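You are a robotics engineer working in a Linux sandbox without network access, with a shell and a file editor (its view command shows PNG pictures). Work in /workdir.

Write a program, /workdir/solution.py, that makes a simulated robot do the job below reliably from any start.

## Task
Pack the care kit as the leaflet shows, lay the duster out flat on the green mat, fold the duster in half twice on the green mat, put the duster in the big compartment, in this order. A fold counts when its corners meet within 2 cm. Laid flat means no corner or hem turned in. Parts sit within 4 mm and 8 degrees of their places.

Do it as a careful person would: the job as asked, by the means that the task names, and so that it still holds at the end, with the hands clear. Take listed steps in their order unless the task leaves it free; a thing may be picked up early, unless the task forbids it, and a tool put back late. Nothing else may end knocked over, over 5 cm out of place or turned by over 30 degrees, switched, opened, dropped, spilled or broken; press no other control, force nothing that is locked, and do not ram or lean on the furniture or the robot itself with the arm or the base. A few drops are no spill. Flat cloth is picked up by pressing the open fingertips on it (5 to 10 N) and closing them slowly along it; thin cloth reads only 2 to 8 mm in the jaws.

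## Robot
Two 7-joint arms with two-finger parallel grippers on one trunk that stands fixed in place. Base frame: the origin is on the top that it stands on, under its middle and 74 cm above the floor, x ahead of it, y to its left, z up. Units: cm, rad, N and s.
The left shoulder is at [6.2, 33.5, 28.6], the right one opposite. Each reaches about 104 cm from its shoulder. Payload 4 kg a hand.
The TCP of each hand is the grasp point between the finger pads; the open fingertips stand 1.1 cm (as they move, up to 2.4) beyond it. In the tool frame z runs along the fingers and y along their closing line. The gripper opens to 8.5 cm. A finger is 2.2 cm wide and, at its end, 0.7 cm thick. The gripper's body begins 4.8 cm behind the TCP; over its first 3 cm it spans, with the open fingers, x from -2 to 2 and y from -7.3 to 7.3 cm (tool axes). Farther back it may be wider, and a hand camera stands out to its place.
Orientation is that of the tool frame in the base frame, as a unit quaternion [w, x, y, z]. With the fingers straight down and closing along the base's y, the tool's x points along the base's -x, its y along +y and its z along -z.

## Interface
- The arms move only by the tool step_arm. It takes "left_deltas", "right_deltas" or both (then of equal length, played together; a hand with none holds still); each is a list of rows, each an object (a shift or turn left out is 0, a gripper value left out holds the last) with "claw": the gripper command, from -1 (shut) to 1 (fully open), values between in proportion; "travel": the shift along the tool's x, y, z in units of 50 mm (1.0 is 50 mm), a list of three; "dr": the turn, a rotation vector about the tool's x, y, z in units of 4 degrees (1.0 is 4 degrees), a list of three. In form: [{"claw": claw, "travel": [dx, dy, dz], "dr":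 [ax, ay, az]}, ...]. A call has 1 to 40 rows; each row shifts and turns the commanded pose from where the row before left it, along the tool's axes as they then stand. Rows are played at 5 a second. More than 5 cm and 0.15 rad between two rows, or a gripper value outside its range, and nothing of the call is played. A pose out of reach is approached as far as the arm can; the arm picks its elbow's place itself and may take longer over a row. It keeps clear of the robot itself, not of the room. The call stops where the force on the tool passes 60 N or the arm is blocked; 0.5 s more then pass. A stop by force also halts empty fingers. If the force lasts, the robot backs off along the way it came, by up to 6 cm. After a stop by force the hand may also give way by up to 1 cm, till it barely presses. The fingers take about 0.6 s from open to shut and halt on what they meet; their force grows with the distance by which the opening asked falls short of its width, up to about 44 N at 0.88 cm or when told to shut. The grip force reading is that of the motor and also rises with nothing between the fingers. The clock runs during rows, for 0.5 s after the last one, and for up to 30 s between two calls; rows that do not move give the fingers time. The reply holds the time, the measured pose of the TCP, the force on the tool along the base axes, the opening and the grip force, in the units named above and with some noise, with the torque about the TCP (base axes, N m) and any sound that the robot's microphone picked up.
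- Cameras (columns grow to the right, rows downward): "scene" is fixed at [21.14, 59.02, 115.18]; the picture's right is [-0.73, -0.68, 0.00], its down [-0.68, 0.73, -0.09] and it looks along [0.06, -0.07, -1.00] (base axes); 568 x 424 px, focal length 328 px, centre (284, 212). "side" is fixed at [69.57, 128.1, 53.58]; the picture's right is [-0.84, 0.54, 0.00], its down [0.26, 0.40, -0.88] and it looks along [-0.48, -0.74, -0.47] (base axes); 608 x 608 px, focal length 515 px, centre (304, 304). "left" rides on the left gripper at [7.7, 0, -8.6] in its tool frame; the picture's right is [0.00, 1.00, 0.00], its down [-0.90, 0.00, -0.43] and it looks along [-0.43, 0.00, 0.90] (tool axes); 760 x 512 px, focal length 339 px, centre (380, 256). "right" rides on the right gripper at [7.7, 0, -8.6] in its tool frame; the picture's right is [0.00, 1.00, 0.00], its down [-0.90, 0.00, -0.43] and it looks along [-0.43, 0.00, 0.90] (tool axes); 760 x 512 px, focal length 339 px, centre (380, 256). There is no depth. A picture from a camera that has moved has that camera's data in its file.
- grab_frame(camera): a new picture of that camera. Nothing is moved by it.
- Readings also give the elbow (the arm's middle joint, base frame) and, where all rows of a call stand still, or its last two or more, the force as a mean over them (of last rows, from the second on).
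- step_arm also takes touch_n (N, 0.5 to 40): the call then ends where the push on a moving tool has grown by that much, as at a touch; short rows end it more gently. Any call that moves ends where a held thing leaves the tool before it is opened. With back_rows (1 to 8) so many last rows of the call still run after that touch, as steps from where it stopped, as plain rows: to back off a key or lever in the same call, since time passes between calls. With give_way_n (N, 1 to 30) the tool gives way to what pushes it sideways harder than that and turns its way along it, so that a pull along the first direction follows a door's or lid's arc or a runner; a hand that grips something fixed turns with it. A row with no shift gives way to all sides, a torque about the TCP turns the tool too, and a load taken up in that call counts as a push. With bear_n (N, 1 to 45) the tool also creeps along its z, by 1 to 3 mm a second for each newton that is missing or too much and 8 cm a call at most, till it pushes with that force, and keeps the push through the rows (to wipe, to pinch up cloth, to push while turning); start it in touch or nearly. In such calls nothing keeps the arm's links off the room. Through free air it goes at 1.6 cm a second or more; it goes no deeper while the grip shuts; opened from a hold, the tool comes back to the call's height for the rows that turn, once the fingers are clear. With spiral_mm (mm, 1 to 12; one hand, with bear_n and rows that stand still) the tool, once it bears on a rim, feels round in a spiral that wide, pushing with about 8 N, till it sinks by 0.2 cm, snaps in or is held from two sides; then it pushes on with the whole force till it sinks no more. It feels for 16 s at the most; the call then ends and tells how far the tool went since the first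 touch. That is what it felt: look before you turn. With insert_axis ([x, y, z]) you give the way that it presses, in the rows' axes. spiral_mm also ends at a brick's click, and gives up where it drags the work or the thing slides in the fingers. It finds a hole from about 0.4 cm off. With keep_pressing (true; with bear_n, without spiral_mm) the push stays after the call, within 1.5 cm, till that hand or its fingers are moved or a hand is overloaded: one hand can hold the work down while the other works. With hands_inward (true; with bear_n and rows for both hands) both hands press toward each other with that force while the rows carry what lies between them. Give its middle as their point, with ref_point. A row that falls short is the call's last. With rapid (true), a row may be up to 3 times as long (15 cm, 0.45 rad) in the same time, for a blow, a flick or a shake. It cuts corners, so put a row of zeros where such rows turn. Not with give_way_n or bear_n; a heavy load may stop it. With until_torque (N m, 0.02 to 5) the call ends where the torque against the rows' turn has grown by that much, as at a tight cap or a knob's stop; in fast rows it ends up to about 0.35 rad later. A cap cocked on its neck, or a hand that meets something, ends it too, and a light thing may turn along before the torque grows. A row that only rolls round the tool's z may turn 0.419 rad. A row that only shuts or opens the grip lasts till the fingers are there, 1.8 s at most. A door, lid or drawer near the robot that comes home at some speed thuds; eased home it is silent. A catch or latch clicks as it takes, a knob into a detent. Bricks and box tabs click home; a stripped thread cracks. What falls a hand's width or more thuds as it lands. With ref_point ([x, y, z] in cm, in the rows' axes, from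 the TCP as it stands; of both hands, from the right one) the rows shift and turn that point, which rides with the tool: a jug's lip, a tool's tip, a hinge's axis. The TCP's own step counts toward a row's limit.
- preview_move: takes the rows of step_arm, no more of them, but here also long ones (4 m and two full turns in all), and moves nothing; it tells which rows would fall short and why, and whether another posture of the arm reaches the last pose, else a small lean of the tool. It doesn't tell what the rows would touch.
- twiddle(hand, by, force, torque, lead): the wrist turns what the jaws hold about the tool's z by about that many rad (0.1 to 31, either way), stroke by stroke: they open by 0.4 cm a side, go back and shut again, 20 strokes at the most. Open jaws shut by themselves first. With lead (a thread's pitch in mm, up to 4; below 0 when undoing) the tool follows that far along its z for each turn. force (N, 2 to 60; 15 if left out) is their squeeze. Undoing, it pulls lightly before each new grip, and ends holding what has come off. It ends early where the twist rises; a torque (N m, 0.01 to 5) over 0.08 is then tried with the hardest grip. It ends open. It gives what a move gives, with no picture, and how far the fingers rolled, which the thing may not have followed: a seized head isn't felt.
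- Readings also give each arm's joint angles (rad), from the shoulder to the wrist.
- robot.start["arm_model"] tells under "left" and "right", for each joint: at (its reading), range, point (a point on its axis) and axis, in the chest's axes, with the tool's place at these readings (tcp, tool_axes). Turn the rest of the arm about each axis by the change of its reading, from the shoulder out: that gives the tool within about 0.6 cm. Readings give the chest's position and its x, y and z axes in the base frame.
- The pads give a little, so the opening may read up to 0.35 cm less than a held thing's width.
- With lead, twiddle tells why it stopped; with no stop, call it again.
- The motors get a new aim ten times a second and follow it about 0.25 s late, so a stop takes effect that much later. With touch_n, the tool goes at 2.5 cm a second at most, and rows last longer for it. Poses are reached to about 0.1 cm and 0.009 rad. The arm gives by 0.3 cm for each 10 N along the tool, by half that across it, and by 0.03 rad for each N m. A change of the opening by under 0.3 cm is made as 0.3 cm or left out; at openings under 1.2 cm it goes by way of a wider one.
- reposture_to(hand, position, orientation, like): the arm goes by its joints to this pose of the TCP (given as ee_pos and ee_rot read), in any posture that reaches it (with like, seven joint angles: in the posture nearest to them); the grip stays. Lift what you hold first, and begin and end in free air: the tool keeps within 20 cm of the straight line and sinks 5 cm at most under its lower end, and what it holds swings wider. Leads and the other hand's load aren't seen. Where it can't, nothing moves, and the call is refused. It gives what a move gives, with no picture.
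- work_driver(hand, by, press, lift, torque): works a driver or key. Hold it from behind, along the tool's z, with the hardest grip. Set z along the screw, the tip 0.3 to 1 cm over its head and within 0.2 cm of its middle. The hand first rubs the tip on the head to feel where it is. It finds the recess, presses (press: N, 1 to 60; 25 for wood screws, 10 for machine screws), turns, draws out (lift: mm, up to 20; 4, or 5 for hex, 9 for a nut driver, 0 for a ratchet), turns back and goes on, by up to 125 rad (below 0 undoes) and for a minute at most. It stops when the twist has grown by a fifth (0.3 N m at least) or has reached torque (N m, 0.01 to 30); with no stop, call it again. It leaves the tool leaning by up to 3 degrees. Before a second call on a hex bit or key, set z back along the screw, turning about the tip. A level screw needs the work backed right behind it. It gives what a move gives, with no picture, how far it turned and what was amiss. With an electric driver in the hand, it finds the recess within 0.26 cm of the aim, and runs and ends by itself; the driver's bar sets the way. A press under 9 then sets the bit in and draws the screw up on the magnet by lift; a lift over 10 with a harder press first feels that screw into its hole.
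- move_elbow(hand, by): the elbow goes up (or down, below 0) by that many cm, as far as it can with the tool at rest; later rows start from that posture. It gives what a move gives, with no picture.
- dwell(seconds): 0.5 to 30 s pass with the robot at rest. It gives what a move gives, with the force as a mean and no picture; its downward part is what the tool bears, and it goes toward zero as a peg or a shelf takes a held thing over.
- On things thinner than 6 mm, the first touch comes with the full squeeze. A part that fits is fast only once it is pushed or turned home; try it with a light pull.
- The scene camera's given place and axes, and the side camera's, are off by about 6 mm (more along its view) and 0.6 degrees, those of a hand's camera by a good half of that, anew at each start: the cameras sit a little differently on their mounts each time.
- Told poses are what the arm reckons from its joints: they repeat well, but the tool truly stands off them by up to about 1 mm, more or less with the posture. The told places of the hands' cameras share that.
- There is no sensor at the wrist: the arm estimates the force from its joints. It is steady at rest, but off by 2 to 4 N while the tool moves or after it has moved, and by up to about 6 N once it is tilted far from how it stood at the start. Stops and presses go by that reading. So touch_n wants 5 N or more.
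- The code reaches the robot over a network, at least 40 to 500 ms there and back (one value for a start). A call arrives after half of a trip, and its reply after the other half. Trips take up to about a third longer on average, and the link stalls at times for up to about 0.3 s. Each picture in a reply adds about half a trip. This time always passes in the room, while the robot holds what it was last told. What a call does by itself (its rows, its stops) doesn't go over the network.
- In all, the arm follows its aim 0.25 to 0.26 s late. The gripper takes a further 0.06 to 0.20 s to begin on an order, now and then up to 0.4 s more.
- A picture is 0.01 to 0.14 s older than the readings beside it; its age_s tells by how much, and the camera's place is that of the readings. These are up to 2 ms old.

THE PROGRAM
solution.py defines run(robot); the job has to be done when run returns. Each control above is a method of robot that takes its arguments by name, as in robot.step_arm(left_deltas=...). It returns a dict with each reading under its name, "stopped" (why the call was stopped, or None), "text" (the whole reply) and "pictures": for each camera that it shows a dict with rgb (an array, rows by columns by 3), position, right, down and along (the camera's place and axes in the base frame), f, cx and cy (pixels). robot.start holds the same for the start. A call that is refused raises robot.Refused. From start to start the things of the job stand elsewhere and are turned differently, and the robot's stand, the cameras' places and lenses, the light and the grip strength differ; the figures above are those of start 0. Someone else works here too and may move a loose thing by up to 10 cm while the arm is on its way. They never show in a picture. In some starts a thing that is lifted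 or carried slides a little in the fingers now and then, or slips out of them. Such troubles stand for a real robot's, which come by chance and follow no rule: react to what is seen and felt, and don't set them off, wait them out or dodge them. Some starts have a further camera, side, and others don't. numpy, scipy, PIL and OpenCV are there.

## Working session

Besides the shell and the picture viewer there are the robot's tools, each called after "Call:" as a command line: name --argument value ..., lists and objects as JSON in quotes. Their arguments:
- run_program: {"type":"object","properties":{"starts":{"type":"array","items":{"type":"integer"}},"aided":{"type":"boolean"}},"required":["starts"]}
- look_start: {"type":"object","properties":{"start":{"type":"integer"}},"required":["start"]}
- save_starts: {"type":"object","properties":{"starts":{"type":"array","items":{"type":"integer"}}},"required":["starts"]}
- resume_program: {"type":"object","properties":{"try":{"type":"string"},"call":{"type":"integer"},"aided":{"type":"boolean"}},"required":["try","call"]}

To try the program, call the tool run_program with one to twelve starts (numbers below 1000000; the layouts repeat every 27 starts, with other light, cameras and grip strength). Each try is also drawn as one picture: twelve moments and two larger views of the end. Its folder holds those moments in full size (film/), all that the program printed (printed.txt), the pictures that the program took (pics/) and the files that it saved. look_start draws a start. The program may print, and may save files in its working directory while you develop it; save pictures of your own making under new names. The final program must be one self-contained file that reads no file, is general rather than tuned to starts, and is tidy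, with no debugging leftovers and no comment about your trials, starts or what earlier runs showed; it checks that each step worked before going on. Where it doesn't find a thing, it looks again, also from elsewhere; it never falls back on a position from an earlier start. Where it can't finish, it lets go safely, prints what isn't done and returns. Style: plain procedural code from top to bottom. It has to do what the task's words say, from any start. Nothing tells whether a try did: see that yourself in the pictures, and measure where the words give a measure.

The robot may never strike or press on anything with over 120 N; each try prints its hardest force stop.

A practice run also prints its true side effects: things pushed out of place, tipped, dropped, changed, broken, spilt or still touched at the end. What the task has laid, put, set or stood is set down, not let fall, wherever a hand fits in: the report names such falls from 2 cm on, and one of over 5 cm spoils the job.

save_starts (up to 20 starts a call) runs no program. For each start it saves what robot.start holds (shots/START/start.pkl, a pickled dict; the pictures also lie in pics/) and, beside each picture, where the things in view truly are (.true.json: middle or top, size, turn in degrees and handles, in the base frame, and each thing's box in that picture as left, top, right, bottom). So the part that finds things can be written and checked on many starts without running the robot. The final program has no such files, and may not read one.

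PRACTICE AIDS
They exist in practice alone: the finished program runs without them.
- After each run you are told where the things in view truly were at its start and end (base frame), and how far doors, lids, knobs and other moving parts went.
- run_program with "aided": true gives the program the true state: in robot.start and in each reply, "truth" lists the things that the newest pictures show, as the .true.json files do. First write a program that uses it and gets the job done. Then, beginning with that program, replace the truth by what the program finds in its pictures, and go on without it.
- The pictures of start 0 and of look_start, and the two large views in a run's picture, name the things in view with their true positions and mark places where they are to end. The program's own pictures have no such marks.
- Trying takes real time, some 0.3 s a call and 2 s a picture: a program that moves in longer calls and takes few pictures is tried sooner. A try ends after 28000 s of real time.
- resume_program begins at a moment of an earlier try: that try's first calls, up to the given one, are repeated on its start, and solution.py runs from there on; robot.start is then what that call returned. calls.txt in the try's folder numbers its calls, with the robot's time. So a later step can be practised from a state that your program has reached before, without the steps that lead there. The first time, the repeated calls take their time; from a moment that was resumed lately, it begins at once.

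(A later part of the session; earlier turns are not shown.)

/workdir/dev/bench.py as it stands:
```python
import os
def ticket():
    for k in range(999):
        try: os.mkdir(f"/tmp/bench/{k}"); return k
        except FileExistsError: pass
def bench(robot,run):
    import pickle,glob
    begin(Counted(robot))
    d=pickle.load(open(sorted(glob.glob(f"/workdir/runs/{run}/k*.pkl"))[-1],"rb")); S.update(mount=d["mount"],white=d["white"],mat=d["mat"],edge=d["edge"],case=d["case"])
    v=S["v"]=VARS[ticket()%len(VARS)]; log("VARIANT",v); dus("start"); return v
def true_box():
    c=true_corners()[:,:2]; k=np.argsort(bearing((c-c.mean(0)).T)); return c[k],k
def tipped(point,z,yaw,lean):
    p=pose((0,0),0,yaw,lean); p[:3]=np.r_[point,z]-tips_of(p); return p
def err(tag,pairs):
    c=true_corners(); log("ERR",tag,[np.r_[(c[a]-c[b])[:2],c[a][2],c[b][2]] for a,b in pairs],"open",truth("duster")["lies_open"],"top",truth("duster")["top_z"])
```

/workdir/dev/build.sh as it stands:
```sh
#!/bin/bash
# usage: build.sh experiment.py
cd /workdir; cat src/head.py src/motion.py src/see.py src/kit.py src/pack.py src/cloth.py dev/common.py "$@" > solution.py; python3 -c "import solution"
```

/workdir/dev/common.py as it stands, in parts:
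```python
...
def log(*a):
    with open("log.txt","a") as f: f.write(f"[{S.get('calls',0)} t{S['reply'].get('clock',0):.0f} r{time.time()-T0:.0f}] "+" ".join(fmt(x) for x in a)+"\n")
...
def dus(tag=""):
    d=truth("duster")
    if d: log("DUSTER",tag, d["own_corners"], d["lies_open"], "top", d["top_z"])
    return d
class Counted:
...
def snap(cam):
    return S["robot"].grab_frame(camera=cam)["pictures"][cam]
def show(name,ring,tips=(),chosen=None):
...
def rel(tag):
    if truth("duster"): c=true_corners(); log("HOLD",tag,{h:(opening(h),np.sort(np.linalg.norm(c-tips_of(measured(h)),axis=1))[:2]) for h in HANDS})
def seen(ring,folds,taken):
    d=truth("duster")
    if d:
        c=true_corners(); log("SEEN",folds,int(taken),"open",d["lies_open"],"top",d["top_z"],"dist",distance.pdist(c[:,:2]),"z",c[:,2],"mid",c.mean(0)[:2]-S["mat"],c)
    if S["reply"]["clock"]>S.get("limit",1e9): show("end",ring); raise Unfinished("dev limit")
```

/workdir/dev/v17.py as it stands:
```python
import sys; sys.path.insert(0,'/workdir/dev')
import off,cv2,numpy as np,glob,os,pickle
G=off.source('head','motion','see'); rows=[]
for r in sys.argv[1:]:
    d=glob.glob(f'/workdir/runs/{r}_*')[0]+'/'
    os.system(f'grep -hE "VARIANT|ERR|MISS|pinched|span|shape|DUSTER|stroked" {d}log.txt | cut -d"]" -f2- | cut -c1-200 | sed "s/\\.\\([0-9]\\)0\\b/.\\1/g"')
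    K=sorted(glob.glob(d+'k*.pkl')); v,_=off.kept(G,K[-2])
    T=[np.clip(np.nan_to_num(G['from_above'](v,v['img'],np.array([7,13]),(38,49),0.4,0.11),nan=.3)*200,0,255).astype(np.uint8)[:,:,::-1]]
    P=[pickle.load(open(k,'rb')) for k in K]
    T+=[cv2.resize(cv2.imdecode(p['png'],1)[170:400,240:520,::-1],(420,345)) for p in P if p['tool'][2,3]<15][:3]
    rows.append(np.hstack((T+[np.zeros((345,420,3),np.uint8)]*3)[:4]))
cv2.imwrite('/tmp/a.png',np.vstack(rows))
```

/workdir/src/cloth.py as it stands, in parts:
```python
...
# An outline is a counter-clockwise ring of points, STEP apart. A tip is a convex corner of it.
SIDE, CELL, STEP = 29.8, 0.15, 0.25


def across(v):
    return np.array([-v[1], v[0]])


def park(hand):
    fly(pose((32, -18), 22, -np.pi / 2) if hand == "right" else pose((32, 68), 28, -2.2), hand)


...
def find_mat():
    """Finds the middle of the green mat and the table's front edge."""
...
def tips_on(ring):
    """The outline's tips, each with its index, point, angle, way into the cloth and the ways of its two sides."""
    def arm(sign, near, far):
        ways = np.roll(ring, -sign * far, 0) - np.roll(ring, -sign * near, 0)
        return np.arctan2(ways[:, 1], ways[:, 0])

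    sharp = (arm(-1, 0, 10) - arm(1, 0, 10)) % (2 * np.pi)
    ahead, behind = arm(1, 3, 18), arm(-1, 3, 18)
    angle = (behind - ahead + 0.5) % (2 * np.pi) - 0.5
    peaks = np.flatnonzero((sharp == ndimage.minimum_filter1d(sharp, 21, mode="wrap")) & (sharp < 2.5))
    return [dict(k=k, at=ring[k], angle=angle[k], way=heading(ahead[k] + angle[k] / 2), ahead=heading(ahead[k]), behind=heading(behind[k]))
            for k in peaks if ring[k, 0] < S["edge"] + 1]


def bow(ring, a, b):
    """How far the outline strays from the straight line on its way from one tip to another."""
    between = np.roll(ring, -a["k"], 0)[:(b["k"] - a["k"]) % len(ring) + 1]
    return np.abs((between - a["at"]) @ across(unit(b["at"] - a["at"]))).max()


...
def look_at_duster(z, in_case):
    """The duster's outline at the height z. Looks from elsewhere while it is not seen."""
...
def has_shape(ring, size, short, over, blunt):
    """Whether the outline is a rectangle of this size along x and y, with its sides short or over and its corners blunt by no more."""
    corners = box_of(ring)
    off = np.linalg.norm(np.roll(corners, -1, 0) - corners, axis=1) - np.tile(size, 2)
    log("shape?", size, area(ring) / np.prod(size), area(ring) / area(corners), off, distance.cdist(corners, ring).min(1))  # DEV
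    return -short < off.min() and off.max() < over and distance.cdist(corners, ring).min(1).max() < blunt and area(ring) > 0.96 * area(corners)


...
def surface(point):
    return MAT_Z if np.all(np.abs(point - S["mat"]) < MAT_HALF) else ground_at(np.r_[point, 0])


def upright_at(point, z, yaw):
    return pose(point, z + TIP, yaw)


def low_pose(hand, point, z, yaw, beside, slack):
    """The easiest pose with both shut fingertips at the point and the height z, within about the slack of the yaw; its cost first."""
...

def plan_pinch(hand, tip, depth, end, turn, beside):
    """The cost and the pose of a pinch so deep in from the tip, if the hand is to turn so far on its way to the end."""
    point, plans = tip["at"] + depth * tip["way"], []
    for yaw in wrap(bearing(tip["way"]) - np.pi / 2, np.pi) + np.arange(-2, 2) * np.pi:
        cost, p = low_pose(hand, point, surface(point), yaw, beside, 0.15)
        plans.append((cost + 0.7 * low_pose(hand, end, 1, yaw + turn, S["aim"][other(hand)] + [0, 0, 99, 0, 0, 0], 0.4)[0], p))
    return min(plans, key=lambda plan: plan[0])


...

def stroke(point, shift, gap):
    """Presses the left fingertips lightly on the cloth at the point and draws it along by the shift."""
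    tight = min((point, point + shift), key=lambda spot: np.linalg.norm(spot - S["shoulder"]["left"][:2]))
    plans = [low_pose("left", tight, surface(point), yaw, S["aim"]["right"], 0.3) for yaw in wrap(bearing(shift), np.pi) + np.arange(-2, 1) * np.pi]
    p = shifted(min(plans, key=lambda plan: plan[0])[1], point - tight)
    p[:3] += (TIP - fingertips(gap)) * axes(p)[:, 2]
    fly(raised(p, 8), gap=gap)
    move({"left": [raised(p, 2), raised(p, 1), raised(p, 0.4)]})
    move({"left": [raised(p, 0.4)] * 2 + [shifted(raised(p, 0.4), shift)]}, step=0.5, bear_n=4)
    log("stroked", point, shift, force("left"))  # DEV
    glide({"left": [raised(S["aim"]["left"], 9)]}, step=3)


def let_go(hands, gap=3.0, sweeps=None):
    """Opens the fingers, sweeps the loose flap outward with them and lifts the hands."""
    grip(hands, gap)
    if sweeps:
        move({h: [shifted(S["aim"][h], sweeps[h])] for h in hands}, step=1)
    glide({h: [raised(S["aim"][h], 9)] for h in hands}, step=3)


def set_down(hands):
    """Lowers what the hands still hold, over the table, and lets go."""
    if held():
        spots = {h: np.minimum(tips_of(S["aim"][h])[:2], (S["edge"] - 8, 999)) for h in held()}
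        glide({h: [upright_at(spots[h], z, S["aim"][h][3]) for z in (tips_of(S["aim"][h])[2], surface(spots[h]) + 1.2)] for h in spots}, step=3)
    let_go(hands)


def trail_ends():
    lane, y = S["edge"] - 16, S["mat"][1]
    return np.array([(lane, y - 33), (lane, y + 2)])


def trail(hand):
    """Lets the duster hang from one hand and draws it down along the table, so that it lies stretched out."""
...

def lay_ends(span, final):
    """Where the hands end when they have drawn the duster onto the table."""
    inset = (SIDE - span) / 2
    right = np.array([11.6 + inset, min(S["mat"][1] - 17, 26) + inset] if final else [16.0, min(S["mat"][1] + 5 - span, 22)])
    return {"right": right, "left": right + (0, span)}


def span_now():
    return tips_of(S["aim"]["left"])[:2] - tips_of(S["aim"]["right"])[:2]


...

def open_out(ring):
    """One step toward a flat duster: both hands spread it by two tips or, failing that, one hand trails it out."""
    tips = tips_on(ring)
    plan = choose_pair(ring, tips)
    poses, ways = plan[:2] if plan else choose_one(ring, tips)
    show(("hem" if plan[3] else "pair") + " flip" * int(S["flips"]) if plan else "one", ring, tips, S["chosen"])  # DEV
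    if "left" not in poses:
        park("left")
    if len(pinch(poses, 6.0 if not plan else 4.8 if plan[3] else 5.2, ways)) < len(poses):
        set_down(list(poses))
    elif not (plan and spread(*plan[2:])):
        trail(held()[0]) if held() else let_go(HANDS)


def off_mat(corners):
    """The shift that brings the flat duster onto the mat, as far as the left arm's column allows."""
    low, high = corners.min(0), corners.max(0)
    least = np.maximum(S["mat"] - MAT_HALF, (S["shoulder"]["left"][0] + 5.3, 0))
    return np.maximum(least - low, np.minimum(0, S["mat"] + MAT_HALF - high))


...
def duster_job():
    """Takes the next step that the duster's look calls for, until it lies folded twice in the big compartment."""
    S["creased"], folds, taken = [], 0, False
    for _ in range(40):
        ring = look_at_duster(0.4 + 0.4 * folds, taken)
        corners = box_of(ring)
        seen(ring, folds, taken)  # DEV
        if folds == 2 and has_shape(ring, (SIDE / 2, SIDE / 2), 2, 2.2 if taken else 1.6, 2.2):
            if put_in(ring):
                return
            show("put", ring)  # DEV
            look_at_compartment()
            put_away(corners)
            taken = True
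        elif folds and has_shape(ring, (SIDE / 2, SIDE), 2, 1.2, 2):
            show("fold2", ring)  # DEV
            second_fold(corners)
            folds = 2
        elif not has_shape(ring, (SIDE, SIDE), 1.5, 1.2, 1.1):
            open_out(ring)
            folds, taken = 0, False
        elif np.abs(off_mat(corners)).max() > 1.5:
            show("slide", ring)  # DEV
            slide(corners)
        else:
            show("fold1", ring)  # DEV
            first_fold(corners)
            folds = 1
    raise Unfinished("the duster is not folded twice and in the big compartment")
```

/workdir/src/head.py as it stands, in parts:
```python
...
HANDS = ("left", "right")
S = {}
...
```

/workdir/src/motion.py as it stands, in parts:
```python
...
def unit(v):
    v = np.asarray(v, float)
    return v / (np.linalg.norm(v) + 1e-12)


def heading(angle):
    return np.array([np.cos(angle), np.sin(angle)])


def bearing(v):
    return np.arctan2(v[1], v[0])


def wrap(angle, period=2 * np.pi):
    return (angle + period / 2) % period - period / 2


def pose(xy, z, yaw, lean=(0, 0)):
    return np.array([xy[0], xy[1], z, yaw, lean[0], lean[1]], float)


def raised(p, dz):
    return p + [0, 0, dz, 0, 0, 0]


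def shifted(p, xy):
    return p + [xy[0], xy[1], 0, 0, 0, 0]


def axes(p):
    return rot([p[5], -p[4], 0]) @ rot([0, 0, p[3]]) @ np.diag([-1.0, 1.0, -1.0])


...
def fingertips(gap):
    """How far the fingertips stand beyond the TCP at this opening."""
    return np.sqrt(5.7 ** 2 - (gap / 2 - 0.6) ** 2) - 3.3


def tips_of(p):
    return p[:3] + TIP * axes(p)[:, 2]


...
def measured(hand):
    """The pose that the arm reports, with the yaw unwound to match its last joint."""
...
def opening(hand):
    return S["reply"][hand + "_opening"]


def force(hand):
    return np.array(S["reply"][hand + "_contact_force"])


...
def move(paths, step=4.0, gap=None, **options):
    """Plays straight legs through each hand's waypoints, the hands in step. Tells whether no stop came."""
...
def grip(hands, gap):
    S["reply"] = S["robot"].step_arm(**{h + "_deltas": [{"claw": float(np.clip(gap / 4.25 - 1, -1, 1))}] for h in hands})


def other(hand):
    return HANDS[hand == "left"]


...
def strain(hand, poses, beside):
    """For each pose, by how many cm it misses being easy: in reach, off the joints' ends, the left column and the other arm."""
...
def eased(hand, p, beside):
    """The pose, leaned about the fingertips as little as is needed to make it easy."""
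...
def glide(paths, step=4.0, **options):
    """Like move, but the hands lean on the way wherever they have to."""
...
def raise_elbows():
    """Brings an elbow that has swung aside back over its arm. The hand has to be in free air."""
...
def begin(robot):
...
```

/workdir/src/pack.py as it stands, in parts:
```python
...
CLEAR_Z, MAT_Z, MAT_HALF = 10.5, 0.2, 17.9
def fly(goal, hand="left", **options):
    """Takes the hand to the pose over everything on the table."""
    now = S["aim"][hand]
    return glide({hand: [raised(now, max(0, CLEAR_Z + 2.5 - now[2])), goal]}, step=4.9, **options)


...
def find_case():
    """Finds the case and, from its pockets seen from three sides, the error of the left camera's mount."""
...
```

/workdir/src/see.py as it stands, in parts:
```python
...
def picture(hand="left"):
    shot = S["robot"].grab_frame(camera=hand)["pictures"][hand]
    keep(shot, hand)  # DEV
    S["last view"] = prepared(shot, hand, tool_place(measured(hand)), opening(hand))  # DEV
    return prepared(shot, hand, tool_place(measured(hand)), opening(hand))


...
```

```bash
cd /workdir; cp src/cloth.py dev/cloth_v3.py; cat > dev/e23.py <<'EOF'
OVERHANG, SIGN = 3.0, {"left": 1, "right": -1}
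VARS=[dict(lean=0.9,al=0.3,depth=2.3,over=3.0),dict(lean=1.05,al=0.25,depth=2.0,over=3.5)]
def slide_out(hem):
    line = hem["left"] - hem["right"]
    start, half = (hem["left"] + hem["right"]) / 2 + 4.5 * across(unit(line)), np.linalg.norm(line) / 2 - 4.5
    goal, turn = np.array([S["edge"] + S["v"]["over"] - 4.5, np.clip(start[1], 30, 38)]), wrap(np.pi / 2 - bearing(line))
    paths = {h: [upright_at(start + t * (goal - start) + SIGN[h] * half * heading(bearing(line) + t * turn), MAT_Z + 0.3, -np.pi / 2 + (t - 1) * turn)
                 for t in (0, 0, 0, 0.25, 0.5, 0.75, 1)] for h in HANDS}
    log("strain", {h: strain(h, np.array(paths[h]), paths[other(h)][0]) for h in HANDS})
    for h in HANDS:
        fly(raised(paths[h][0], 9), h, gap=0)
    raise_elbows()
    move({h: [raised(p[0], z) for z in (2, 0.8, 0)] for h, p in paths.items()})
    move(paths, step=0.8, bear_n=4); dus("slid")
    glide({h: [raised(S["aim"][h], 9)] for h in HANDS}, step=3)
def at_edge(hand, y, z, gap):
    al=S["v"]["al"]
    p = pose((S["edge"] + 1.8, y), z, -np.pi / 2 + SIGN[hand] * (np.pi / 2 - al), -S["v"]["lean"] * np.array([np.sin(al), SIGN[hand] * np.cos(al)]))
    R = axes(p)
    p[:3] += gap / 2 * R[:, 1] * np.sign(R[2, 1]) - fingertips(gap) * R[:, 2]
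    return p
def take_corners(sides):
    d=S["v"]["depth"]
    for h in HANDS:
        fly(at_edge(h, sides[h] + 2 * SIGN[h], 9, 7), h, gap=7)
    raise_elbows()
    ok=move({h: [at_edge(h, sides[h] - inside * SIGN[h], z, 7) for inside, z in ((-2, -3), (d, -3))] for h in HANDS}, step=1.5)
    picture("left"); picture("right"); dus("around")
    gaps = np.linspace(7, 0, 8)
    move({h: [at_edge(h, sides[h] - d * SIGN[h], 0.2 - 3.2 * g / 7, g) for g in np.r_[gaps,0,0]] for h in HANDS}, gap=np.r_[gaps,0,0])
    rel("pinched"); dus("shut")
    move({h: [raised(S["aim"][h], 4)] for h in HANDS}, step=1.5); before=span_now()
    move({h: [shifted(S["aim"][h], (0, SIGN[h] * 2))] for h in HANDS}, step=0.3, touch_n=5); log("span",before,span_now(),S["reply"]["stopped"],{h:force(h) for h in HANDS}); rel("pinched pulled")
def flip_lay():
    span, edge = np.linalg.norm(span_now()) - 1.0, S["edge"]
    y0 = np.mean([tips_of(S["aim"][h])[1] for h in HANDS]); y1 = S["mat"][1] - 1.5
    way = [(edge - 1, y0, 12, 0.2, 0.9), (edge - 4, y1, 24, 0.4, 0.85), (edge - 4, y1, 32, 0.5, 0.8), (edge + 3, y1, 31, 0.5, 0.8), (edge + 1, y1, 20, 0.5, 0.8), (edge - 9, y1, 9, 0.65, 0.6), (22, y1, 3, 0.8, 0.3)]
    paths = {h: [tipped((x, y + SIGN[h] * span / 2), z, -np.pi / 2 + SIGN[h] * (0.5 - t) * np.pi, (0, -SIGN[h] * lean)) for x, y, z, t, lean in way] for h in HANDS}
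    for h in HANDS:
        c,p=low_pose(h, np.array([12.6, y1 + SIGN[h] * span / 2]), 1.0, -np.pi / 2 - SIGN[h] * 0.4 * np.pi, raised(S["aim"][other(h)], 99), 0.3); log("span end",h,c,p)
        paths[h].append(p)
    glide({h:p[:3] for h,p in paths.items()}, step=3); dus("hanging"); snap("side") if "side" in S["robot"].start["pictures"] else 0
    glide({h:p[3:] for h,p in paths.items()}, step=3); dus("laid"); rel("pinched still")
def run(robot):
    v=bench(robot,"031_start33")
    C=true_box()[0]
    slide_out({"right":C[1],"left":C[2]})
    ring=look_at_duster(0.4,False); show("out",ring); dus("out"); near=ring[np.abs(ring[:,0]-S["edge"]+0.5)<1]
    log("span seen",ring[:,0].max()-S["edge"],near[:,1].min(),near[:,1].max(),[(t["at"],t["angle"]) for t in tips_on(ring)])
    take_corners({"right":near[:,1].min(),"left":near[:,1].max()})
    flip_lay()
    grip(HANDS,3); dus("open"); glide({h:[raised(S["aim"][h],3)] for h in HANDS},step=3); picture("left"); picture("right"); glide({h:[raised(S["aim"][h],6)] for h in HANDS},step=3)
    ring=look_at_duster(0.4,False); show("flat",ring); has_shape(ring,(SIDE,SIDE),1,1,1); dus("end")
EOF
rm -rf /tmp/bench/*; dev/build.sh dev/bench.py dev/e23.py
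```

```text
(no output)
```

Call:
resume_program --try "031_start33" --call 51 --aided true

```text
start 33: the program ran to its end; ended at 214 s after 33 calls; force stops 0; side effects: none; picture: runs/049_start33/film.png
truly, at the start (base frame, cm): string wax stick middle [39.5, 85.6, 3.2], turned -10.0 degrees; cleaner bottle middle [30.4, 88.5, 4.3], turned 44.0 degrees; lemon oil bottle middle [5.2, 88.8, 3.8], turned -57.0 degrees; pick tin middle [22.1, 88.5, 1.5], turned 106.0 degrees; steel slide middle [12.6, 93.7, 2.8], turned -65.0 degrees; fret eraser middle [7.9, 96.3, 1.4], turned -170.0 degrees; string winder middle [38.5, 92.6, 1.1], turned -22.0 degrees; duster middle [24.7, 13.7, 2.3], its own corners [[16.1, 11.6, 0.1], [20.7, 16.2, 0.1], [29.2, 21.1, 0.1], [23.6, 4.2, 0.1]], 20% lying open; green mat top [22.7, 43.0, 0.2], turned 90.0 degrees; big compartment top [30.2, 72.5, 0.6], turned 90.0 degrees; folded teal t-shirt middle [25.0, -12.5, 3.1], turned 91.0 degrees; leaflet middle [-12.8, 64.3, 13.3], turned 89.0 degrees; folded teal t-shirt middle [24.7, -12.9, 1.0], turned 89.0 degrees; care case middle [23.7, 72.5, 1.3], turned 90.0 degrees
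truly, at the end (base frame, cm): string wax stick middle [39.5, 85.6, 3.2], turned -10.0 degrees; cleaner bottle middle [30.4, 88.5, 4.3], turned 44.0 degrees; lemon oil bottle middle [5.2, 88.8, 3.8], turned -57.0 degrees; pick tin middle [22.1, 88.5, 1.5], turned 106.0 degrees; steel slide middle [12.6, 93.7, 2.8], turned -65.0 degrees; fret eraser middle [7.9, 96.3, 1.4], turned -170.0 degrees; string winder middle [38.5, 92.6, 1.1], turned -22.0 degrees; duster middle [25.0, 40.9, 0.4], its own corners [[10.6, 26.3, 0.6], [38.8, 25.8, 0.3], [39.6, 55.0, 1.7], [11.6, 54.5, 1.1]], 97% lying open; green mat top [22.7, 43.0, 0.2], turned 90.0 degrees; big compartment top [30.2, 72.5, 0.6], turned 90.0 degrees; folded teal t-shirt middle [25.0, -12.5, 3.1], turned 91.0 degrees; folded teal t-shirt middle [24.7, -12.9, 1.0], turned 89.0 degrees
```

```bash
cd /workdir; python3 dev/v17.py 049; grep -h "SHORT\|strain" runs/049_start33/log.txt | cut -c1-400
```

```text
 VARIANT {lean: 0.9, al: 0.3, depth: 2.3, over: 3.0}
 DUSTER start [[33.6 22.6 0.1] [13.9 26.2 0.3] [11.0 55.3 0.9] [36.6 51.5 0.3]] 0.86 top 1.7
 DUSTER slid [[47.2 22.9 -0.8] [18.1 24.4 0.6] [19.3 53.2 0.3] [47.1 51.8 -2.2]] 0.96 top 1.1
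 DUSTER out [[46.9 22.8 -1.2] [18.1 24.4 0.6] [19.3 53.2 0.3] [46.6 51.8 -2.5]] 0.96 top 1.2
 span seen -0.25 23.39 52.27 [[[18.28 24.58] 1.53] [[44.62 23.44] 1.47] [[44.79 51.97] 1.6] [[19.17 53.19] 1.59]]
 DUSTER around [[46.9 22.8 -1.2] [18.1 24.4 0.6] [19.3 53.2 0.3] [46.7 50.9 -2.3]] 0.96 top 1.2
 HOLD pinched {left: [0.21 [1.13 26.85]], right: [0.21 [3.24 25.12]]}
 DUSTER shut [[47.2 23.1 1.8] [18.5 24.2 0.6] [19.6 53.0 0.3] [46.6 50.8 0.7]] 0.96 top 1.8
 span [0.0 24.31] [0.15 24.33] stopped in row 3 (left hand): the force on the tool changed by as much as was asked; the commanded pose now lies on the row's line, as far along as the tool got {left: 
 HOLD pinched pulled {left: [0.21 [1.13 26.99]], right: [0.21 [3.3 25.21]]}
 span end left 0.67 [12.67 53.36 3.54 -2.83 -0.21 -0.07]
 span end right 3.54 [13.65 29.67 3.47 -0.31 -0.71 0.23]
 DUSTER hanging [[41.3 27.1 33.7] [43.6 28.2 4.3] [44.1 57.1 5.6] [41.3 54.4 32.4]] 0.12 top 33.7
 DUSTER laid [[14.9 29.2 3.3] [38.8 25.8 0.3] [39.6 55.0 1.7] [12.7 53.6 2.2]] 0.95 top 3.3
 HOLD pinched still {left: [0.21 [1.03 24.42]], right: [0.21 [3.21 23.55]]}
 DUSTER open [[13.2 28.3 3.6] [38.8 25.8 0.3] [39.6 55.0 1.7] [12.0 53.6 1.7]] 0.96 top 3.6
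 shape? [29.8 29.8] 0.96 0.99 [-0.83 -0.1 0.01 -1.01] [0.17 0.45 1.0 1.07]
 DUSTER end [[10.6 26.3 0.6] [38.8 25.8 0.3] [39.6 55.0 1.7] [11.6 54.5 1.1]] 0.97 top 1.9
[0 t126 r1] strain {left: [0.00 0.00 0.00 0.00 0.00 0.00 0.00], right: [0.00 0.00 0.00 0.00 0.00 0.00 0.00]}
[20 t183 r138] SHORT {left: [[47.60 53.75 5.67 -0.30 -0.27 -0.86] [47.69 51.70 5.59 -0.31 -0.27 -0.86] [-0.70 1.20 0.03 1.02 -0.46 1.74 -1.99]], right: [[47.60 21.92 5.67 -2.84 -0.27 0.86] [47.54 23.85 5.24 -2.84 -0.26 0.86] [0.48 1.13 -0.24 1.27 -1.03 0.77 0.51]]} stopped in row 3 (left hand): the force on the tool changed by as much as was asked; the commanded pose now lies on the row's line, as
```

View /tmp/a.png

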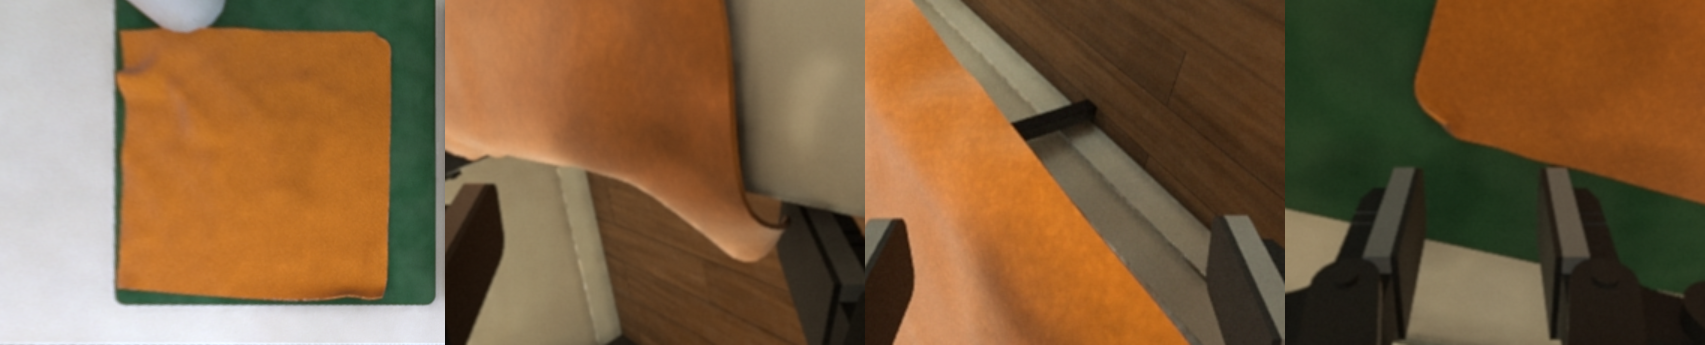

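```bash
cd /workdir; python3 - <<'EOF'
s=open('dev/e23.py').read()
s=s.replace("VARS=[dict(lean=0.9,al=0.3,depth=2.3,over=3.0),dict(lean=1.05,al=0.25,depth=2.0,over=3.5)]","VARS=[dict(lean=1.05,al=0.25,depth=2.0,over=2.7),dict(lean=1.05,al=0.25,depth=1.5,over=3.2)]")
s=s.replace('S["edge"] + 1.8, y','S["edge"] + 1.7, y').replace("9, 7), h, gap=7)","9, 8.5), h, gap=8.5)").replace("z, 7) for inside, z in ((-2, -3), (d, -3))","z, 8.5) for inside, z in ((-2, -5), (d, -5))")
s=s.replace("np.linspace(7, 0, 8)","np.linspace(8.5, 0, 10)").replace("0.2 - 3.2 * g / 7","0.2 - 5.2 * g / 8.5")
open('dev/e23.py','w').write(s)
EOF
rm -rf /tmp/bench/*; dev/build.sh dev/bench.py dev/e23.py; grep -h MAT runs/031_start33/log.txt
```

```text
[13 t28 r31] MAT [22.60 43.17] 45.25 [22.70 43.00 0.20]
```

Call:
resume_program --try "031_start33" --call 51 --aided true

```text
start 33: the program ran to its end; ended at 207 s after 31 calls; force stops 0; side effects: none; picture: runs/050_start33/film.png
truly, at the start (base frame, cm): string wax stick middle [39.5, 85.6, 3.2], turned -10.0 degrees; cleaner bottle middle [30.4, 88.5, 4.3], turned 44.0 degrees; lemon oil bottle middle [5.2, 88.8, 3.8], turned -57.0 degrees; pick tin middle [22.1, 88.5, 1.5], turned 106.0 degrees; steel slide middle [12.6, 93.7, 2.8], turned -65.0 degrees; fret eraser middle [7.9, 96.3, 1.4], turned -170.0 degrees; string winder middle [38.5, 92.6, 1.1], turned -22.0 degrees; duster middle [24.7, 13.7, 2.3], its own corners [[16.1, 11.6, 0.1], [20.7, 16.2, 0.1], [29.2, 21.1, 0.1], [23.6, 4.2, 0.1]], 20% lying open; green mat top [22.7, 43.0, 0.2], turned 90.0 degrees; big compartment top [30.2, 72.5, 0.6], turned 90.0 degrees; folded teal t-shirt middle [25.0, -12.5, 3.1], turned 91.0 degrees; leaflet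 middle [-12.8, 64.3, 13.3], turned 89.0 degrees; folded teal t-shirt middle [24.7, -12.9, 1.0], turned 89.0 degrees; care case middle [23.7, 72.5, 1.3], turned 90.0 degrees
truly, at the end (base frame, cm): string wax stick middle [39.5, 85.6, 3.2], turned -10.0 degrees; cleaner bottle middle [30.4, 88.5, 4.3], turned 44.0 degrees; lemon oil bottle middle [5.2, 88.8, 3.8], turned -57.0 degrees; pick tin middle [22.1, 88.5, 1.5], turned 106.0 degrees; steel slide middle [12.6, 93.7, 2.8], turned -65.0 degrees; fret eraser middle [7.9, 96.3, 1.4], turned -170.0 degrees; string winder middle [38.5, 92.6, 1.1], turned -22.0 degrees; duster middle [25.5, 41.5, 0.3], its own corners [[10.8, 26.9, 1.1], [39.8, 26.6, 0.3], [39.7, 55.9, 1.7], [10.8, 56.0, 0.5]], 99% lying open; green mat top [22.7, 43.0, 0.2], turned 90.0 degrees; big compartment top [30.2, 72.5, 0.6], turned 90.0 degrees; folded teal t-shirt middle [25.0, -12.5, 3.1], turned 91.0 degrees; folded teal t-shirt middle [24.7, -12.9, 1.0], turned 89.0 degrees
```

```bash
cd /workdir; python3 dev/v17.py 050; grep -h "SHORT" runs/050_start33/log.txt | cut -c1-300
```

```text
 VARIANT {lean: 1.05, al: 0.25, depth: 2.0, over: 2.7}
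 DUSTER start [[33.6 22.6 0.1] [13.9 26.2 0.3] [11.0 55.3 0.9] [36.6 51.5 0.3]] 0.86 top 1.7
 DUSTER slid [[46.9 22.9 -0.8] [17.8 24.4 0.6] [18.9 53.3 0.3] [47.5 51.7 -1.2]] 0.98 top 1.2
 DUSTER out [[46.8 22.9 -0.9] [17.7 24.4 0.6] [18.9 53.3 0.3] [47.2 51.7 -1.7]] 0.97 top 1.2
 span seen 0.2 23.48 52.12 [[[17.99 24.68] 1.58] [[44.58 23.54] 1.62] [[44.92 51.75] 1.56] [[18.81 53.29] 1.63]]
 DUSTER around [[46.8 22.9 -0.9] [17.7 24.4 0.6] [18.9 53.3 0.3] [47.2 51.7 -1.7]] 0.97 top 1.2
 HOLD pinched {left: [0.21 [1.94 27.41]], right: [0.21 [3.09 26.2]]}
 DUSTER shut [[47.0 22.8 1.3] [18.1 24.3 0.6] [19.3 53.0 0.3] [47.9 51.7 0.7]] 0.98 top 1.3
 span [0.0 24.68] [0.27 25.2] stopped in row 3 (left hand): the force on the tool changed by as much as was asked; the commanded pose now lies on the row's line, as far along as the tool got {left: 
 HOLD pinched pulled {left: [0.21 [1.97 27.84]], right: [0.21 [2.94 26.83]]}
 span end left 0.67 [12.67 53.8 3.54 -2.83 -0.21 -0.07]
 span end right 3.0 [13.65 29.23 3.47 -0.31 -0.71 0.23]
 DUSTER hanging [[41.4 26.7 32.6] [46.5 28.5 3.9] [44.8 57.4 4.8] [41.2 55.1 33.5]] 0.18 top 33.5
 DUSTER laid [[14.8 28.7 2.5] [39.8 26.6 0.3] [39.7 55.9 1.7] [12.6 53.8 3.2]] 0.97 top 3.2
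 HOLD pinched still {left: [0.21 [1.94 25.14]], right: [0.21 [2.93 24.26]]}
 DUSTER open [[14.1 27.8 2.5] [39.8 26.6 0.3] [39.7 55.9 1.7] [11.5 54.9 2.7]] 0.98 top 2.7
 shape? [29.8 29.8] 0.98 1.0 [0.12 -0.39 -0.2 -0.25] [0.17 0.46 0.77 0.4]
 DUSTER end [[10.8 26.9 1.1] [39.8 26.6 0.3] [39.7 55.9 1.7] [10.8 56.0 0.5]] 0.99 top 1.7
[19 t180 r112] SHORT {left: [[47.46 54.12 5.38 -0.25 -0.26 -1.02] [47.70 52.47 4.89 -0.25 -0.25 -1.02] [-0.66 1.33 0.26 0.88 -0.69 1.94 -1.93]], right: [[47.46 21.49 5.38 -2.89 -0.26 1.02] [47.43 23.32 5.03 -2.89 -0.25 1.02] [0.38 1.19 -0.35 1.36 -1.21 0.74 0.77]]} stopped in row 3 (left hand): the 
```

View /tmp/a.png

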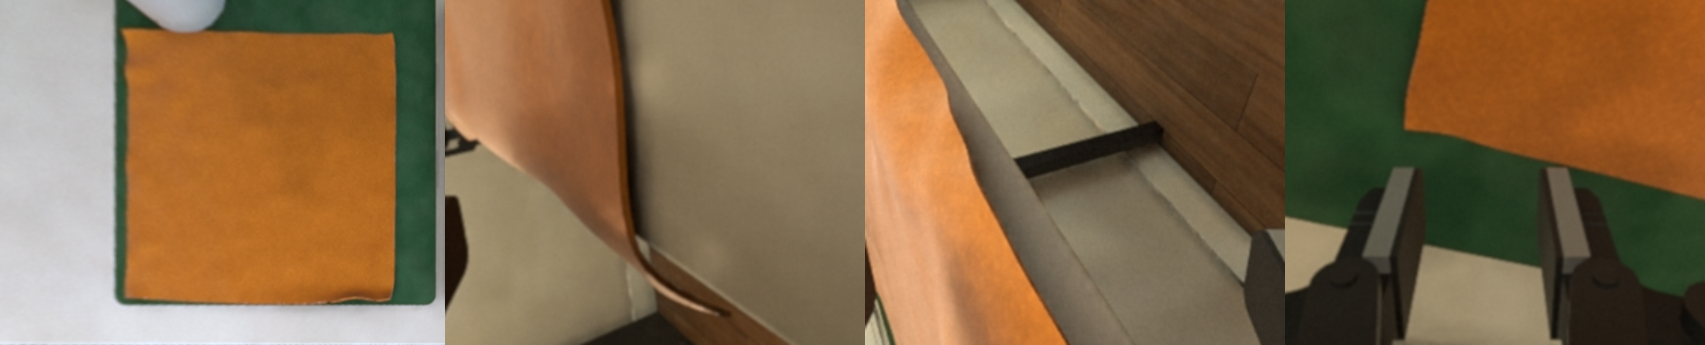

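```bash
cd /workdir; python3 - <<'EOF'
s=open('src/cloth.py').read()
s=s.replace("SIDE, CELL, STEP = 29.8, 0.15, 0.25","SIDE, CELL, STEP = 29.8, 0.15, 0.25\nSIGN = {\"left\": 1, \"right\": -1}")
s=s.replace("            for k in peaks if ring[k, 0] < S[\"edge\"] + 1]","            for k in peaks]")
a=s.index("def plan_pinch("); b=s.index("def stroke(")
s=s[:a]+'''def tipped(point, z, yaw, lean):
    """The pose with the shut fingertips at the point and the height z."""
    p = pose((0, 0), 0, yaw, lean)
    p[:3] = np.r_[point, z] - tips_of(p)
    return p


def plan_pinch(hand, point, closing, end, turn, beside):
    """The cost and the pose of a pinch that closes along this way, if the hand is to turn so far on its way to the end."""
    plans = []
    for yaw in wrap(bearing(closing) - np.pi / 2, np.pi) + np.arange(-2, 2) * np.pi:
        cost, p = low_pose(hand, point, surface(point), yaw, beside, 0.3)
        plans.append((cost + 0.7 * low_pose(hand, end, 1, yaw + turn, raised(beside, 99), 0.6)[0], p))
    return min(plans, key=lambda plan: plan[0])


def held():
    return [hand for hand in HANDS if 0.12 < opening(hand) < 2]


def come_down(poses, gap):
    """Brings the hands over the poses and down to them. Tells whether they got there."""
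    for hand in sorted(poses):
        fly(raised(poses[hand], 10), hand, gap=gap)
    raise_elbows()
    return all(move({h: [raised(p, z) for z in heights] for h, p in poses.items()}) for heights in ((10, 5), (3, 1.5, 0.6, 0)))


def pinch(poses, gap, ways=None):
    """Presses the open fingertips on the cloth, shuts them at the poses and lifts a little. Returns the hands that hold cloth.

    With a way into the cloth, the inner fingertip stays put while the outer one comes from beyond the edge.
    """
    starts = dict(poses)
    for hand in ways or ():
        closing = heading(poses[hand][3] + np.pi / 2)
        starts[hand] = shifted(poses[hand], -closing * np.sign(closing @ ways[hand]) * gap / 2)
    if not come_down(starts, gap):
        return []
    shares = np.r_[0, np.linspace(0, 1, 7), 1, 1]
    move({h: starts[h] + shares[:, None] * (p - starts[h]) for h, p in poses.items()}, gap=gap * (1 - shares), bear_n=7)
    log("pinched", {h: (opening(h), force(h)[2], measured(h)[2] - poses[h][2]) for h in poses})  # DEV
    move({h: [raised(p, 2.5)] for h, p in poses.items()}, step=1)
    S["aim"].update({h: measured(h) for h in poses})
    rel("lifted")  # DEV
    return held()


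'''+s[b:]
a=s.index("def lay_ends("); b=s.index("def off_mat(")
s=s[:a]+'''def lay_ends(span):
    """Where the hands end when they have spread the duster on the table."""
    right = np.array([max(13.5, S["edge"] - 29.5), min(S["mat"][1] + 1 - span, 22)])
    return {"right": right, "left": right + (0, span)}


def span_now():
    return tips_of(S["aim"]["left"])[:2] - tips_of(S["aim"]["right"])[:2]


def stretch(most):
    """Moves the hands apart until the cloth between them is taut, by so much at most. Returns a span that leaves it a little slack."""
    before = span_now()  # DEV
    move({h: [shifted(S["aim"][h], (0, SIGN[h] * most / 2))] for h in HANDS}, step=0.4, touch_n=6)
    log("stretched", before, span_now(), {h: (force(h), opening(h)) for h in HANDS}, S["reply"]["stopped"])  # DEV
    return np.linalg.norm(span_now()) - 1


def spread(turns):
    """Lets the duster hang taut between the hands and draws it over the table's front edge toward the robot. Tells whether both held on."""
    line, middle = span_now(), np.mean([tips_of(S["aim"][h])[:2] for h in HANDS], axis=0)
    span, turn, yaws = np.linalg.norm(line), wrap(np.pi / 2 - bearing(line)), {h: S["aim"][h][3] for h in HANDS}
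    hang, ends, edge = np.array([S["edge"] - 9, S["mat"][1] - 13]), lay_ends(span), S["edge"]
    turns = {h: low_pose(h, ends[h], 1, yaws[h] + turns[h], raised(S["aim"][other(h)], 99), 0.6)[1][3] - yaws[h] for h in HANDS}
    if not glide({h: [upright_at(middle + t * (hang - middle) + SIGN[h] * span / 2 * heading(bearing(line) + t * turn), z, yaws[h] + t * turns[h])
                      for t, z in ((0, 12), (0.25, 22), (0.5, 28), (0.75, 31), (1, 32))] for h in HANDS}):
        return False
    ends, yaws = lay_ends(stretch(38 - span)), {h: S["aim"][h][3] for h in HANDS}
    dus("hanging")  # DEV
    way = (edge - 9, 32), (edge + 2, 32), (edge + 1, 20), (edge - 9, 9), (22, 3)
    last = {h: low_pose(h, ends[h], 1.5, yaws[h], raised(S["aim"][other(h)], 99), 0.6)[1] for h in HANDS}
    S["creased"] = list(ends.values())
    return len(held()) == 2 and glide({h: [upright_at((x, ends[h][1]), z, yaws[h]) for x, z in way] + [last[h]] for h in HANDS}, step=3)


def promise(ring, a, b):
    """How likely it is that the duster opens out between these tips."""
    length, way = np.linalg.norm(b["at"] - a["at"]), unit(b["at"] - a["at"])
    pointed = sum(np.interp(tip["angle"], [0.3, 1.0, 1.7, 2.2], [0.5, 1, 1, 0]) for tip in (a, b))
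    sides = max(min(a["ahead"] @ way, -b["behind"] @ way), min(a["behind"] @ way, -b["ahead"] @ way))
    straight = min(bow(ring, a, b), bow(ring, b, a)) < 1.8
    fits = np.interp(length, [18, 24, 28, 31, 33, 42], [-1, 0, 1.5, 1.5, 0.3, 0.3])
    creased = sum(any(np.linalg.norm(tip["at"] - spot) < 8 for spot in S["creased"]) for tip in (a, b))
    hem = 27.5 < length < 31.5 and (straight or sides > 0.95) and pointed > 1.7
    return pointed + fits + hem * (1 + 0.5 * straight) - 0.4 * creased ** 2


def pinch_point(ring, tip):
    """A point behind the tip, deep enough to keep the pinch's crease away from a corner and off the table's edge."""
    points = tip["at"] + 6.5 * heading(bearing(tip["way"]) + np.linspace(-0.6, 0.6, 13)).T
    point = max(points, key=lambda point: cv2.pointPolygonTest(np.float32(ring), tuple(point), True))
    return np.minimum(point, (S["edge"] - 3.5, np.inf))


def choose_pair(ring, tips):
    """The best poses for spreading the duster with two hands and how far that turns them, or None."""
    pairs = [(promise(ring, a, b), a, b) for a, b in itertools.combinations(tips, 2)
             if np.linalg.norm(pinch_point(ring, a) - pinch_point(ring, b)) > 16]
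    best = (-9, None)
    for mark, *pair in sorted(pairs, key=lambda pair: -pair[0])[:4]:
        for ends in (dict(zip(HANDS, pair)), dict(zip(HANDS, pair[::-1]))):
            points = {hand: pinch_point(ring, tip) for hand, tip in ends.items()}
            line = points["left"] - points["right"]
            turn, goals = wrap(np.pi / 2 - bearing(line)), lay_ends(np.linalg.norm(line))
            if abs(turn) < 2:
                poses, cost = {"left": eased("left", upright_at(points["left"], 0, -np.pi / 2), S["aim"]["right"])}, 0
                for hand in ("right", "left"):
                    closing = across(line) if S["v"]["close"] == "across" else ends[hand]["way"]
                    more, poses[hand] = plan_pinch(hand, points[hand], closing, goals[hand], turn, poses[other(hand)])
                    cost += more
                log("pair", [t["at"] for t in pair], mark, cost)  # DEV
                clear = all(strain(hand, poses[hand][None], poses[other(hand)])[0] < 1.5 for hand in HANDS)
                if mark - 0.15 * cost > best[0] and cost < 14 and clear:
                    best = mark - 0.15 * cost, (poses, dict.fromkeys(HANDS, turn))
                    S["chosen"] = ends  # DEV
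    return best[1]


def choose_one(ring, tips):
    plans = [(plan_pinch(hand, pinch_point(ring, tip), tip["way"], trail_ends()[1], 0, raised(S["aim"][other(hand)], 99)), hand, tip)
             for hand in HANDS for tip in tips]
    (_, p), hand, tip = min(plans, key=lambda plan: 0.3 * plan[0][0] + plan[2]["angle"] + (plan[1] == "right") + 0.5 * np.random.rand())
    S["chosen"] = {hand: tip}  # DEV
    return {hand: p}


def open_out(ring):
    """One step toward an open duster: both hands spread it by two tips or, failing that, one hand trails it out."""
    tips = tips_on(ring)
    poses, turns = choose_pair(ring, tips) or (choose_one(ring, tips), None)
    show("pair" if turns else "one", ring, tips, S["chosen"])  # DEV
    if "left" not in poses:
        park("left")
    if len(pinch(poses, S["v"]["gap"])) < len(poses):
        set_down(list(poses))
    elif turns and spread(turns) or not held():
        let_go(HANDS)
    else:
        trail(held()[0])


# ---------------------------------------------------------------- laying the duster flat
# A pinch creases the cloth, and a creased corner stays turned in. So the corners are slid over the table's edge and taken by their faces.

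def far_hem(ring):
    """The two corners of a whole hem on the duster's far side, for each hand; or None."""
    for a, b in itertools.permutations(tips_on(ring), 2):
        line = b["at"] - a["at"]
        square = all(1.05 < tip["angle"] < 2 for tip in (a, b))
        if 26 < np.linalg.norm(line) < 31.5 and unit(line)[1] > 0.75 and bow(ring, a, b) < 2.5 and square:
            S["chosen"] = {"right": a, "left": b}  # DEV
            return {"right": a["at"], "left": b["at"]}
    return None


def slide_hem(hem, beyond):
    """Both hands press on the duster behind the hem's corners and slide the hem to so far beyond the table's front edge."""
    line = hem["left"] - hem["right"]
    start, half = (hem["left"] + hem["right"]) / 2 + 4.5 * across(unit(line)), np.linalg.norm(line) / 2 - 4.5
    goal, turn = np.array([S["edge"] + beyond - 4.5, np.clip(start[1], 30, 38)]), wrap(np.pi / 2 - bearing(line))
    paths = {h: [upright_at(start + t * (goal - start) + SIGN[h] * half * heading(bearing(line) + t * turn), MAT_Z + 0.3, (t - 1) * turn - np.pi / 2)
                 for t in (0, 0, 0, 0.25, 0.5, 0.75, 1)] for h in HANDS}
    done = come_down({h: p[0] for h, p in paths.items()}, 0) and move(paths, step=0.8, bear_n=4)
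    dus("slid")  # DEV
    glide({h: [raised(S["aim"][h], 9)] for h in HANDS}, step=3)
    return done


def at_edge(hand, y, z, gap):
    """The pose that points along the table's front edge, with the lower fingertip just off it at this y and z."""
    p = pose((S["edge"] + 1.7, y), z, SIGN[hand] * (np.pi / 2 - 0.25) - np.pi / 2, -1.05 * heading(SIGN[hand] * (np.pi / 2 - 0.25)))
    R = axes(p)
    p[:3] += gap / 2 * R[:, 1] * np.sign(R[2, 1]) - fingertips(gap) * R[:, 2]
    return p


def take_corners(ring):
    """Each hand comes from its side and shuts on the corner that hangs over the table's edge. Tells whether both hold."""
    rim = ring[np.abs(ring[:, 0] - S["edge"] + 1.2) < 0.8, 1]
    log("rim", rim.min(initial=99), rim.max(initial=0))  # DEV
    if not len(rim) or not 24 < np.ptp(rim) < 32:
        return False
    sides, gaps = {"right": rim.min(), "left": rim.max()}, np.r_[np.linspace(8.5, 0, 10), 0, 0]
    outside = {h: at_edge(h, sides[h] + 2 * SIGN[h], -5, 8.5) for h in HANDS}
    for hand in HANDS:
        fly(raised(outside[hand], 14), hand, gap=8.5)
    raise_elbows()
    if move({h: [outside[h], shifted(outside[h], (0, -4 * SIGN[h]))] for h in HANDS}, step=1.5):
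        move({h: [at_edge(h, sides[h] - 2 * SIGN[h], 0.2 - 5.2 * gap / 8.5, gap) for gap in gaps] for h in HANDS}, gap=gaps)
    rel("corners")  # DEV
    if len(held()) < 2:
        grip(HANDS, 4)
        move({h: [shifted(raised(S["aim"][h], dz), (0, 5 * SIGN[h])) for dz in (0, 14)] for h in HANDS}, step=2)
    return len(held()) == 2


def turn_over():
    """Lifts the duster by its far corners, lets it hang and draws it over the table's edge onto the mat. Tells whether both held on."""
    move({h: [raised(S["aim"][h], 4)] for h in HANDS}, step=1.5)
    span, edge, y = stretch(6), S["edge"], S["mat"][1] - 1.5
    way = [(edge - 1, tips_of(S["aim"]["left"])[1] - span / 2, 12, 0.2, 0.9), (edge - 4, y, 24, 0.4, 0.85), (edge - 4, y, 32, 0.5, 0.8),
           (edge + 3, y, 31, 0.5, 0.8), (edge + 1, y, 20, 0.5, 0.8), (edge - 9, y, 9, 0.65, 0.6), (22, y, 3, 0.8, 0.3)]
    paths = {h: [tipped((x, y + SIGN[h] * span / 2), z, (SIGN[h] * (0.5 - roll) - 0.5) * np.pi, (0, -SIGN[h] * lean)) for x, y, z, roll, lean in way]
             + [low_pose(h, np.array([12.8, y + SIGN[h] * span / 2]), 1.0, (-0.4 * SIGN[h] - 0.5) * np.pi, raised(S["aim"][other(h)], 99), 0.3)[1]]
             for h in HANDS}
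    return len(held()) == 2 and glide(paths, step=3)


def lay_flat(hem):
    """Lays the duster out by its far hem. A hem at the table's edge is first drawn back, where it can be seen."""
    if max(corner[0] for corner in hem.values()) > S["edge"] - 1:
        slide_hem(hem, -5)
    elif slide_hem(hem, 2.7) and take_corners(look_at_duster(0.2, False)):
        S["creased"] = []
        if turn_over() or not held():
            dus("laid")  # DEV
            let_go(HANDS)
        else:
            trail(held()[0])


'''+s[b:]
s=s.replace('''            open_out(ring)
            folds, taken = 0, False''','''            hem = far_hem(ring)
            show("hem", ring, tips_on(ring), S["chosen"]) if hem else None  # DEV
            lay_flat(hem) if hem else open_out(ring)
            folds, taken = 0, False''')
s=s.replace("2, 2.2 if taken else 1.6, 2.2)","3 if taken else 2, 2.6 if taken else 1.6, 2.2)")
open('src/cloth.py','w').write(s)
s=open('dev/bench.py').read()
a=s.index("def tipped"); b=s.index("def err")
open('dev/bench.py','w').write(s[:a]+s[b:])
EOF
cat > dev/e16.py <<'EOF'
RNG=np.random.default_rng()
def run(robot):
    begin(Counted(robot)); S["limit"]=480
    S["v"]=dict(close=RNG.choice(["across","way"]),gap=4.5,d2=3.3,back=2.0); log("VARIANT",S["v"])
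    try:
        park("right"); find_case(); find_mat(); duster_job(); log("DONE")
    except Unfinished as e: print(e); log("FAIL",e)
EOF
dev/build.sh dev/e16.py; cat dev/t12.py | head -50; cat dev/mock.py | head -60
```

```text
import sys; sys.path.insert(0,'/workdir/dev')
from mock import *
import off,glob,time
os.makedirs('/tmp/m',exist_ok=True); os.chdir('/tmp/m'); os.system('rm -f *')
G.begin(G.Counted(Mock())); S=G.S
pics=sorted(glob.glob('/workdir/runs/009_start[346]/pics/0[0-9][1-9]_left.png'))[:6]
it=iter(np.repeat(pics,2))
def pic(hand='left'):
    S['white']={}; S['last view']=off.old_view(vars(G),str(next(it,pics[0]))); return S['last view']
G.picture=pic
S["v"]=dict(slack=1,d2=3.5,back=2); S["creased"]=[]
real=G.outline_in; G.case_in=lambda v:True
for mat in ((22.7,43),(17.7,48),(22.7,38)):
    print("MAT",mat)
    S.update(mat=np.array(mat),edge=mat[0]+22.4,case=G.flat_place(np.add(mat,(1,29.5)),0,0)); mx,my=mat
    def R(x0,x1,y0,y1): return poly_ring([[x0,y0],[x1,y0],[x1,y1],[x0,y1]])
    seq=[None]*(3*(mat==(22.7,43)))+[R(14,43.5,20,49.5),R(11.3,41,my-15,my+14.8),R(mx+1.3,mx+16,my-16,my+13.8),R(mx+1.3,mx+16,my-16,my-1.3),R(mx,mx+15,my+22,my+37)]
    def fake(views,z):
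        r=seq.pop(0); return real(views,z) if r is None else r
    G.outline_in=fake; t=time.time(); G.duster_job(); print(time.time()-t, S['reply']['clock'])
os.system("grep -E 'ROUND|stroked|SHORT' log.txt")
"""a kinematic stand-in for the robot: pictures are drawn from a polygon, to catch coding errors"""
import sys,pickle,numpy as np,cv2,os
sys.path.insert(0,'/workdir')
from scipy.spatial.transform import Rotation
import solution as G
class Mock:
    class Refused(Exception): pass
    def __init__(s):
        s.start=pickle.load(open('/workdir/shots/0/start.pkl','rb')); s.r={k:v for k,v in s.start.items()}; s.r['text']=''; s.r['stopped']=None
        s.yaw={h:None for h in G.HANDS}; s.n=0; s.hold=0.25
        s.start['truth']=[dict(name='duster',own_corners=[[0,0,0]]*4,lies_open=0,top_z=0)]
    def step_arm(s,left_deltas=None,right_deltas=None,**o):
        for h,rows in (('left',left_deltas),('right',right_deltas)):
            if not rows: continue
            assert len(rows)<=40
            p=np.array(s.r[h+'_ee_pos'],float); R=Rotation.from_quat(np.roll(s.r[h+'_ee_rot'],-1)).as_matrix()
            if s.yaw[h] is None: s.yaw[h]=G.S['aim'][h][3]
            for k,row in enumerate(rows):
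                if o.get('touch_n')==6 and k>2: s.r['stopped']='touch'; break
                t=np.array(row.get('travel',[0,0,0]))*5; d=np.array(row.get('dr',[0,0,0]))*np.radians(4)
                assert np.linalg.norm(t)<=5.001 and np.linalg.norm(d)<=.1501,(t,d)
                p=p+R@t; R=R@G.rot(d); q=G.pose_of(p,R,s.yaw[h]); s.yaw[h]=q[3]
                if 'claw' in row: s.r[h+'_opening']=max(s.hold,(row['claw']+1)*4.25)
                st=G.strain(h,q[None],G.S['aim'][G.other(h)])[0]
                if st>1.5 and not (left_deltas and right_deltas): print('strain',h,q.round(2),round(st,1))
            else: s.r['stopped']=None
            s.r[h+'_ee_pos']=p.tolist(); s.r[h+'_ee_rot']=np.roll(Rotation.from_matrix(R).as_quat(),1).tolist()
            az=G.bearing(p-G.WRIST*R[:,2]-G.S['shoulder'][h]); j=list(s.r[h+'_joint angles']); j[6]=(s.yaw[h]-az+np.pi)*(-1 if h=='left' else 1); s.r[h+'_joint angles']=j
            s.r[h+'_elbow']=G.skeleton(h,G.pose_of(p,R,s.yaw[h])[None])[0,-1].tolist()
        s.r['clock']+=0.6+0.2*len(left_deltas or right_deltas)
        return dict(s.r)
def poly_ring(P):
    P=np.array(P,float); P=np.vstack([P,P[:1]]); run=np.r_[0,np.cumsum(np.linalg.norm(np.diff(P,axis=0),axis=1))]
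    return np.column_stack([np.interp(np.arange(0,run[-1],G.STEP),run,c) for c in P.T])
```

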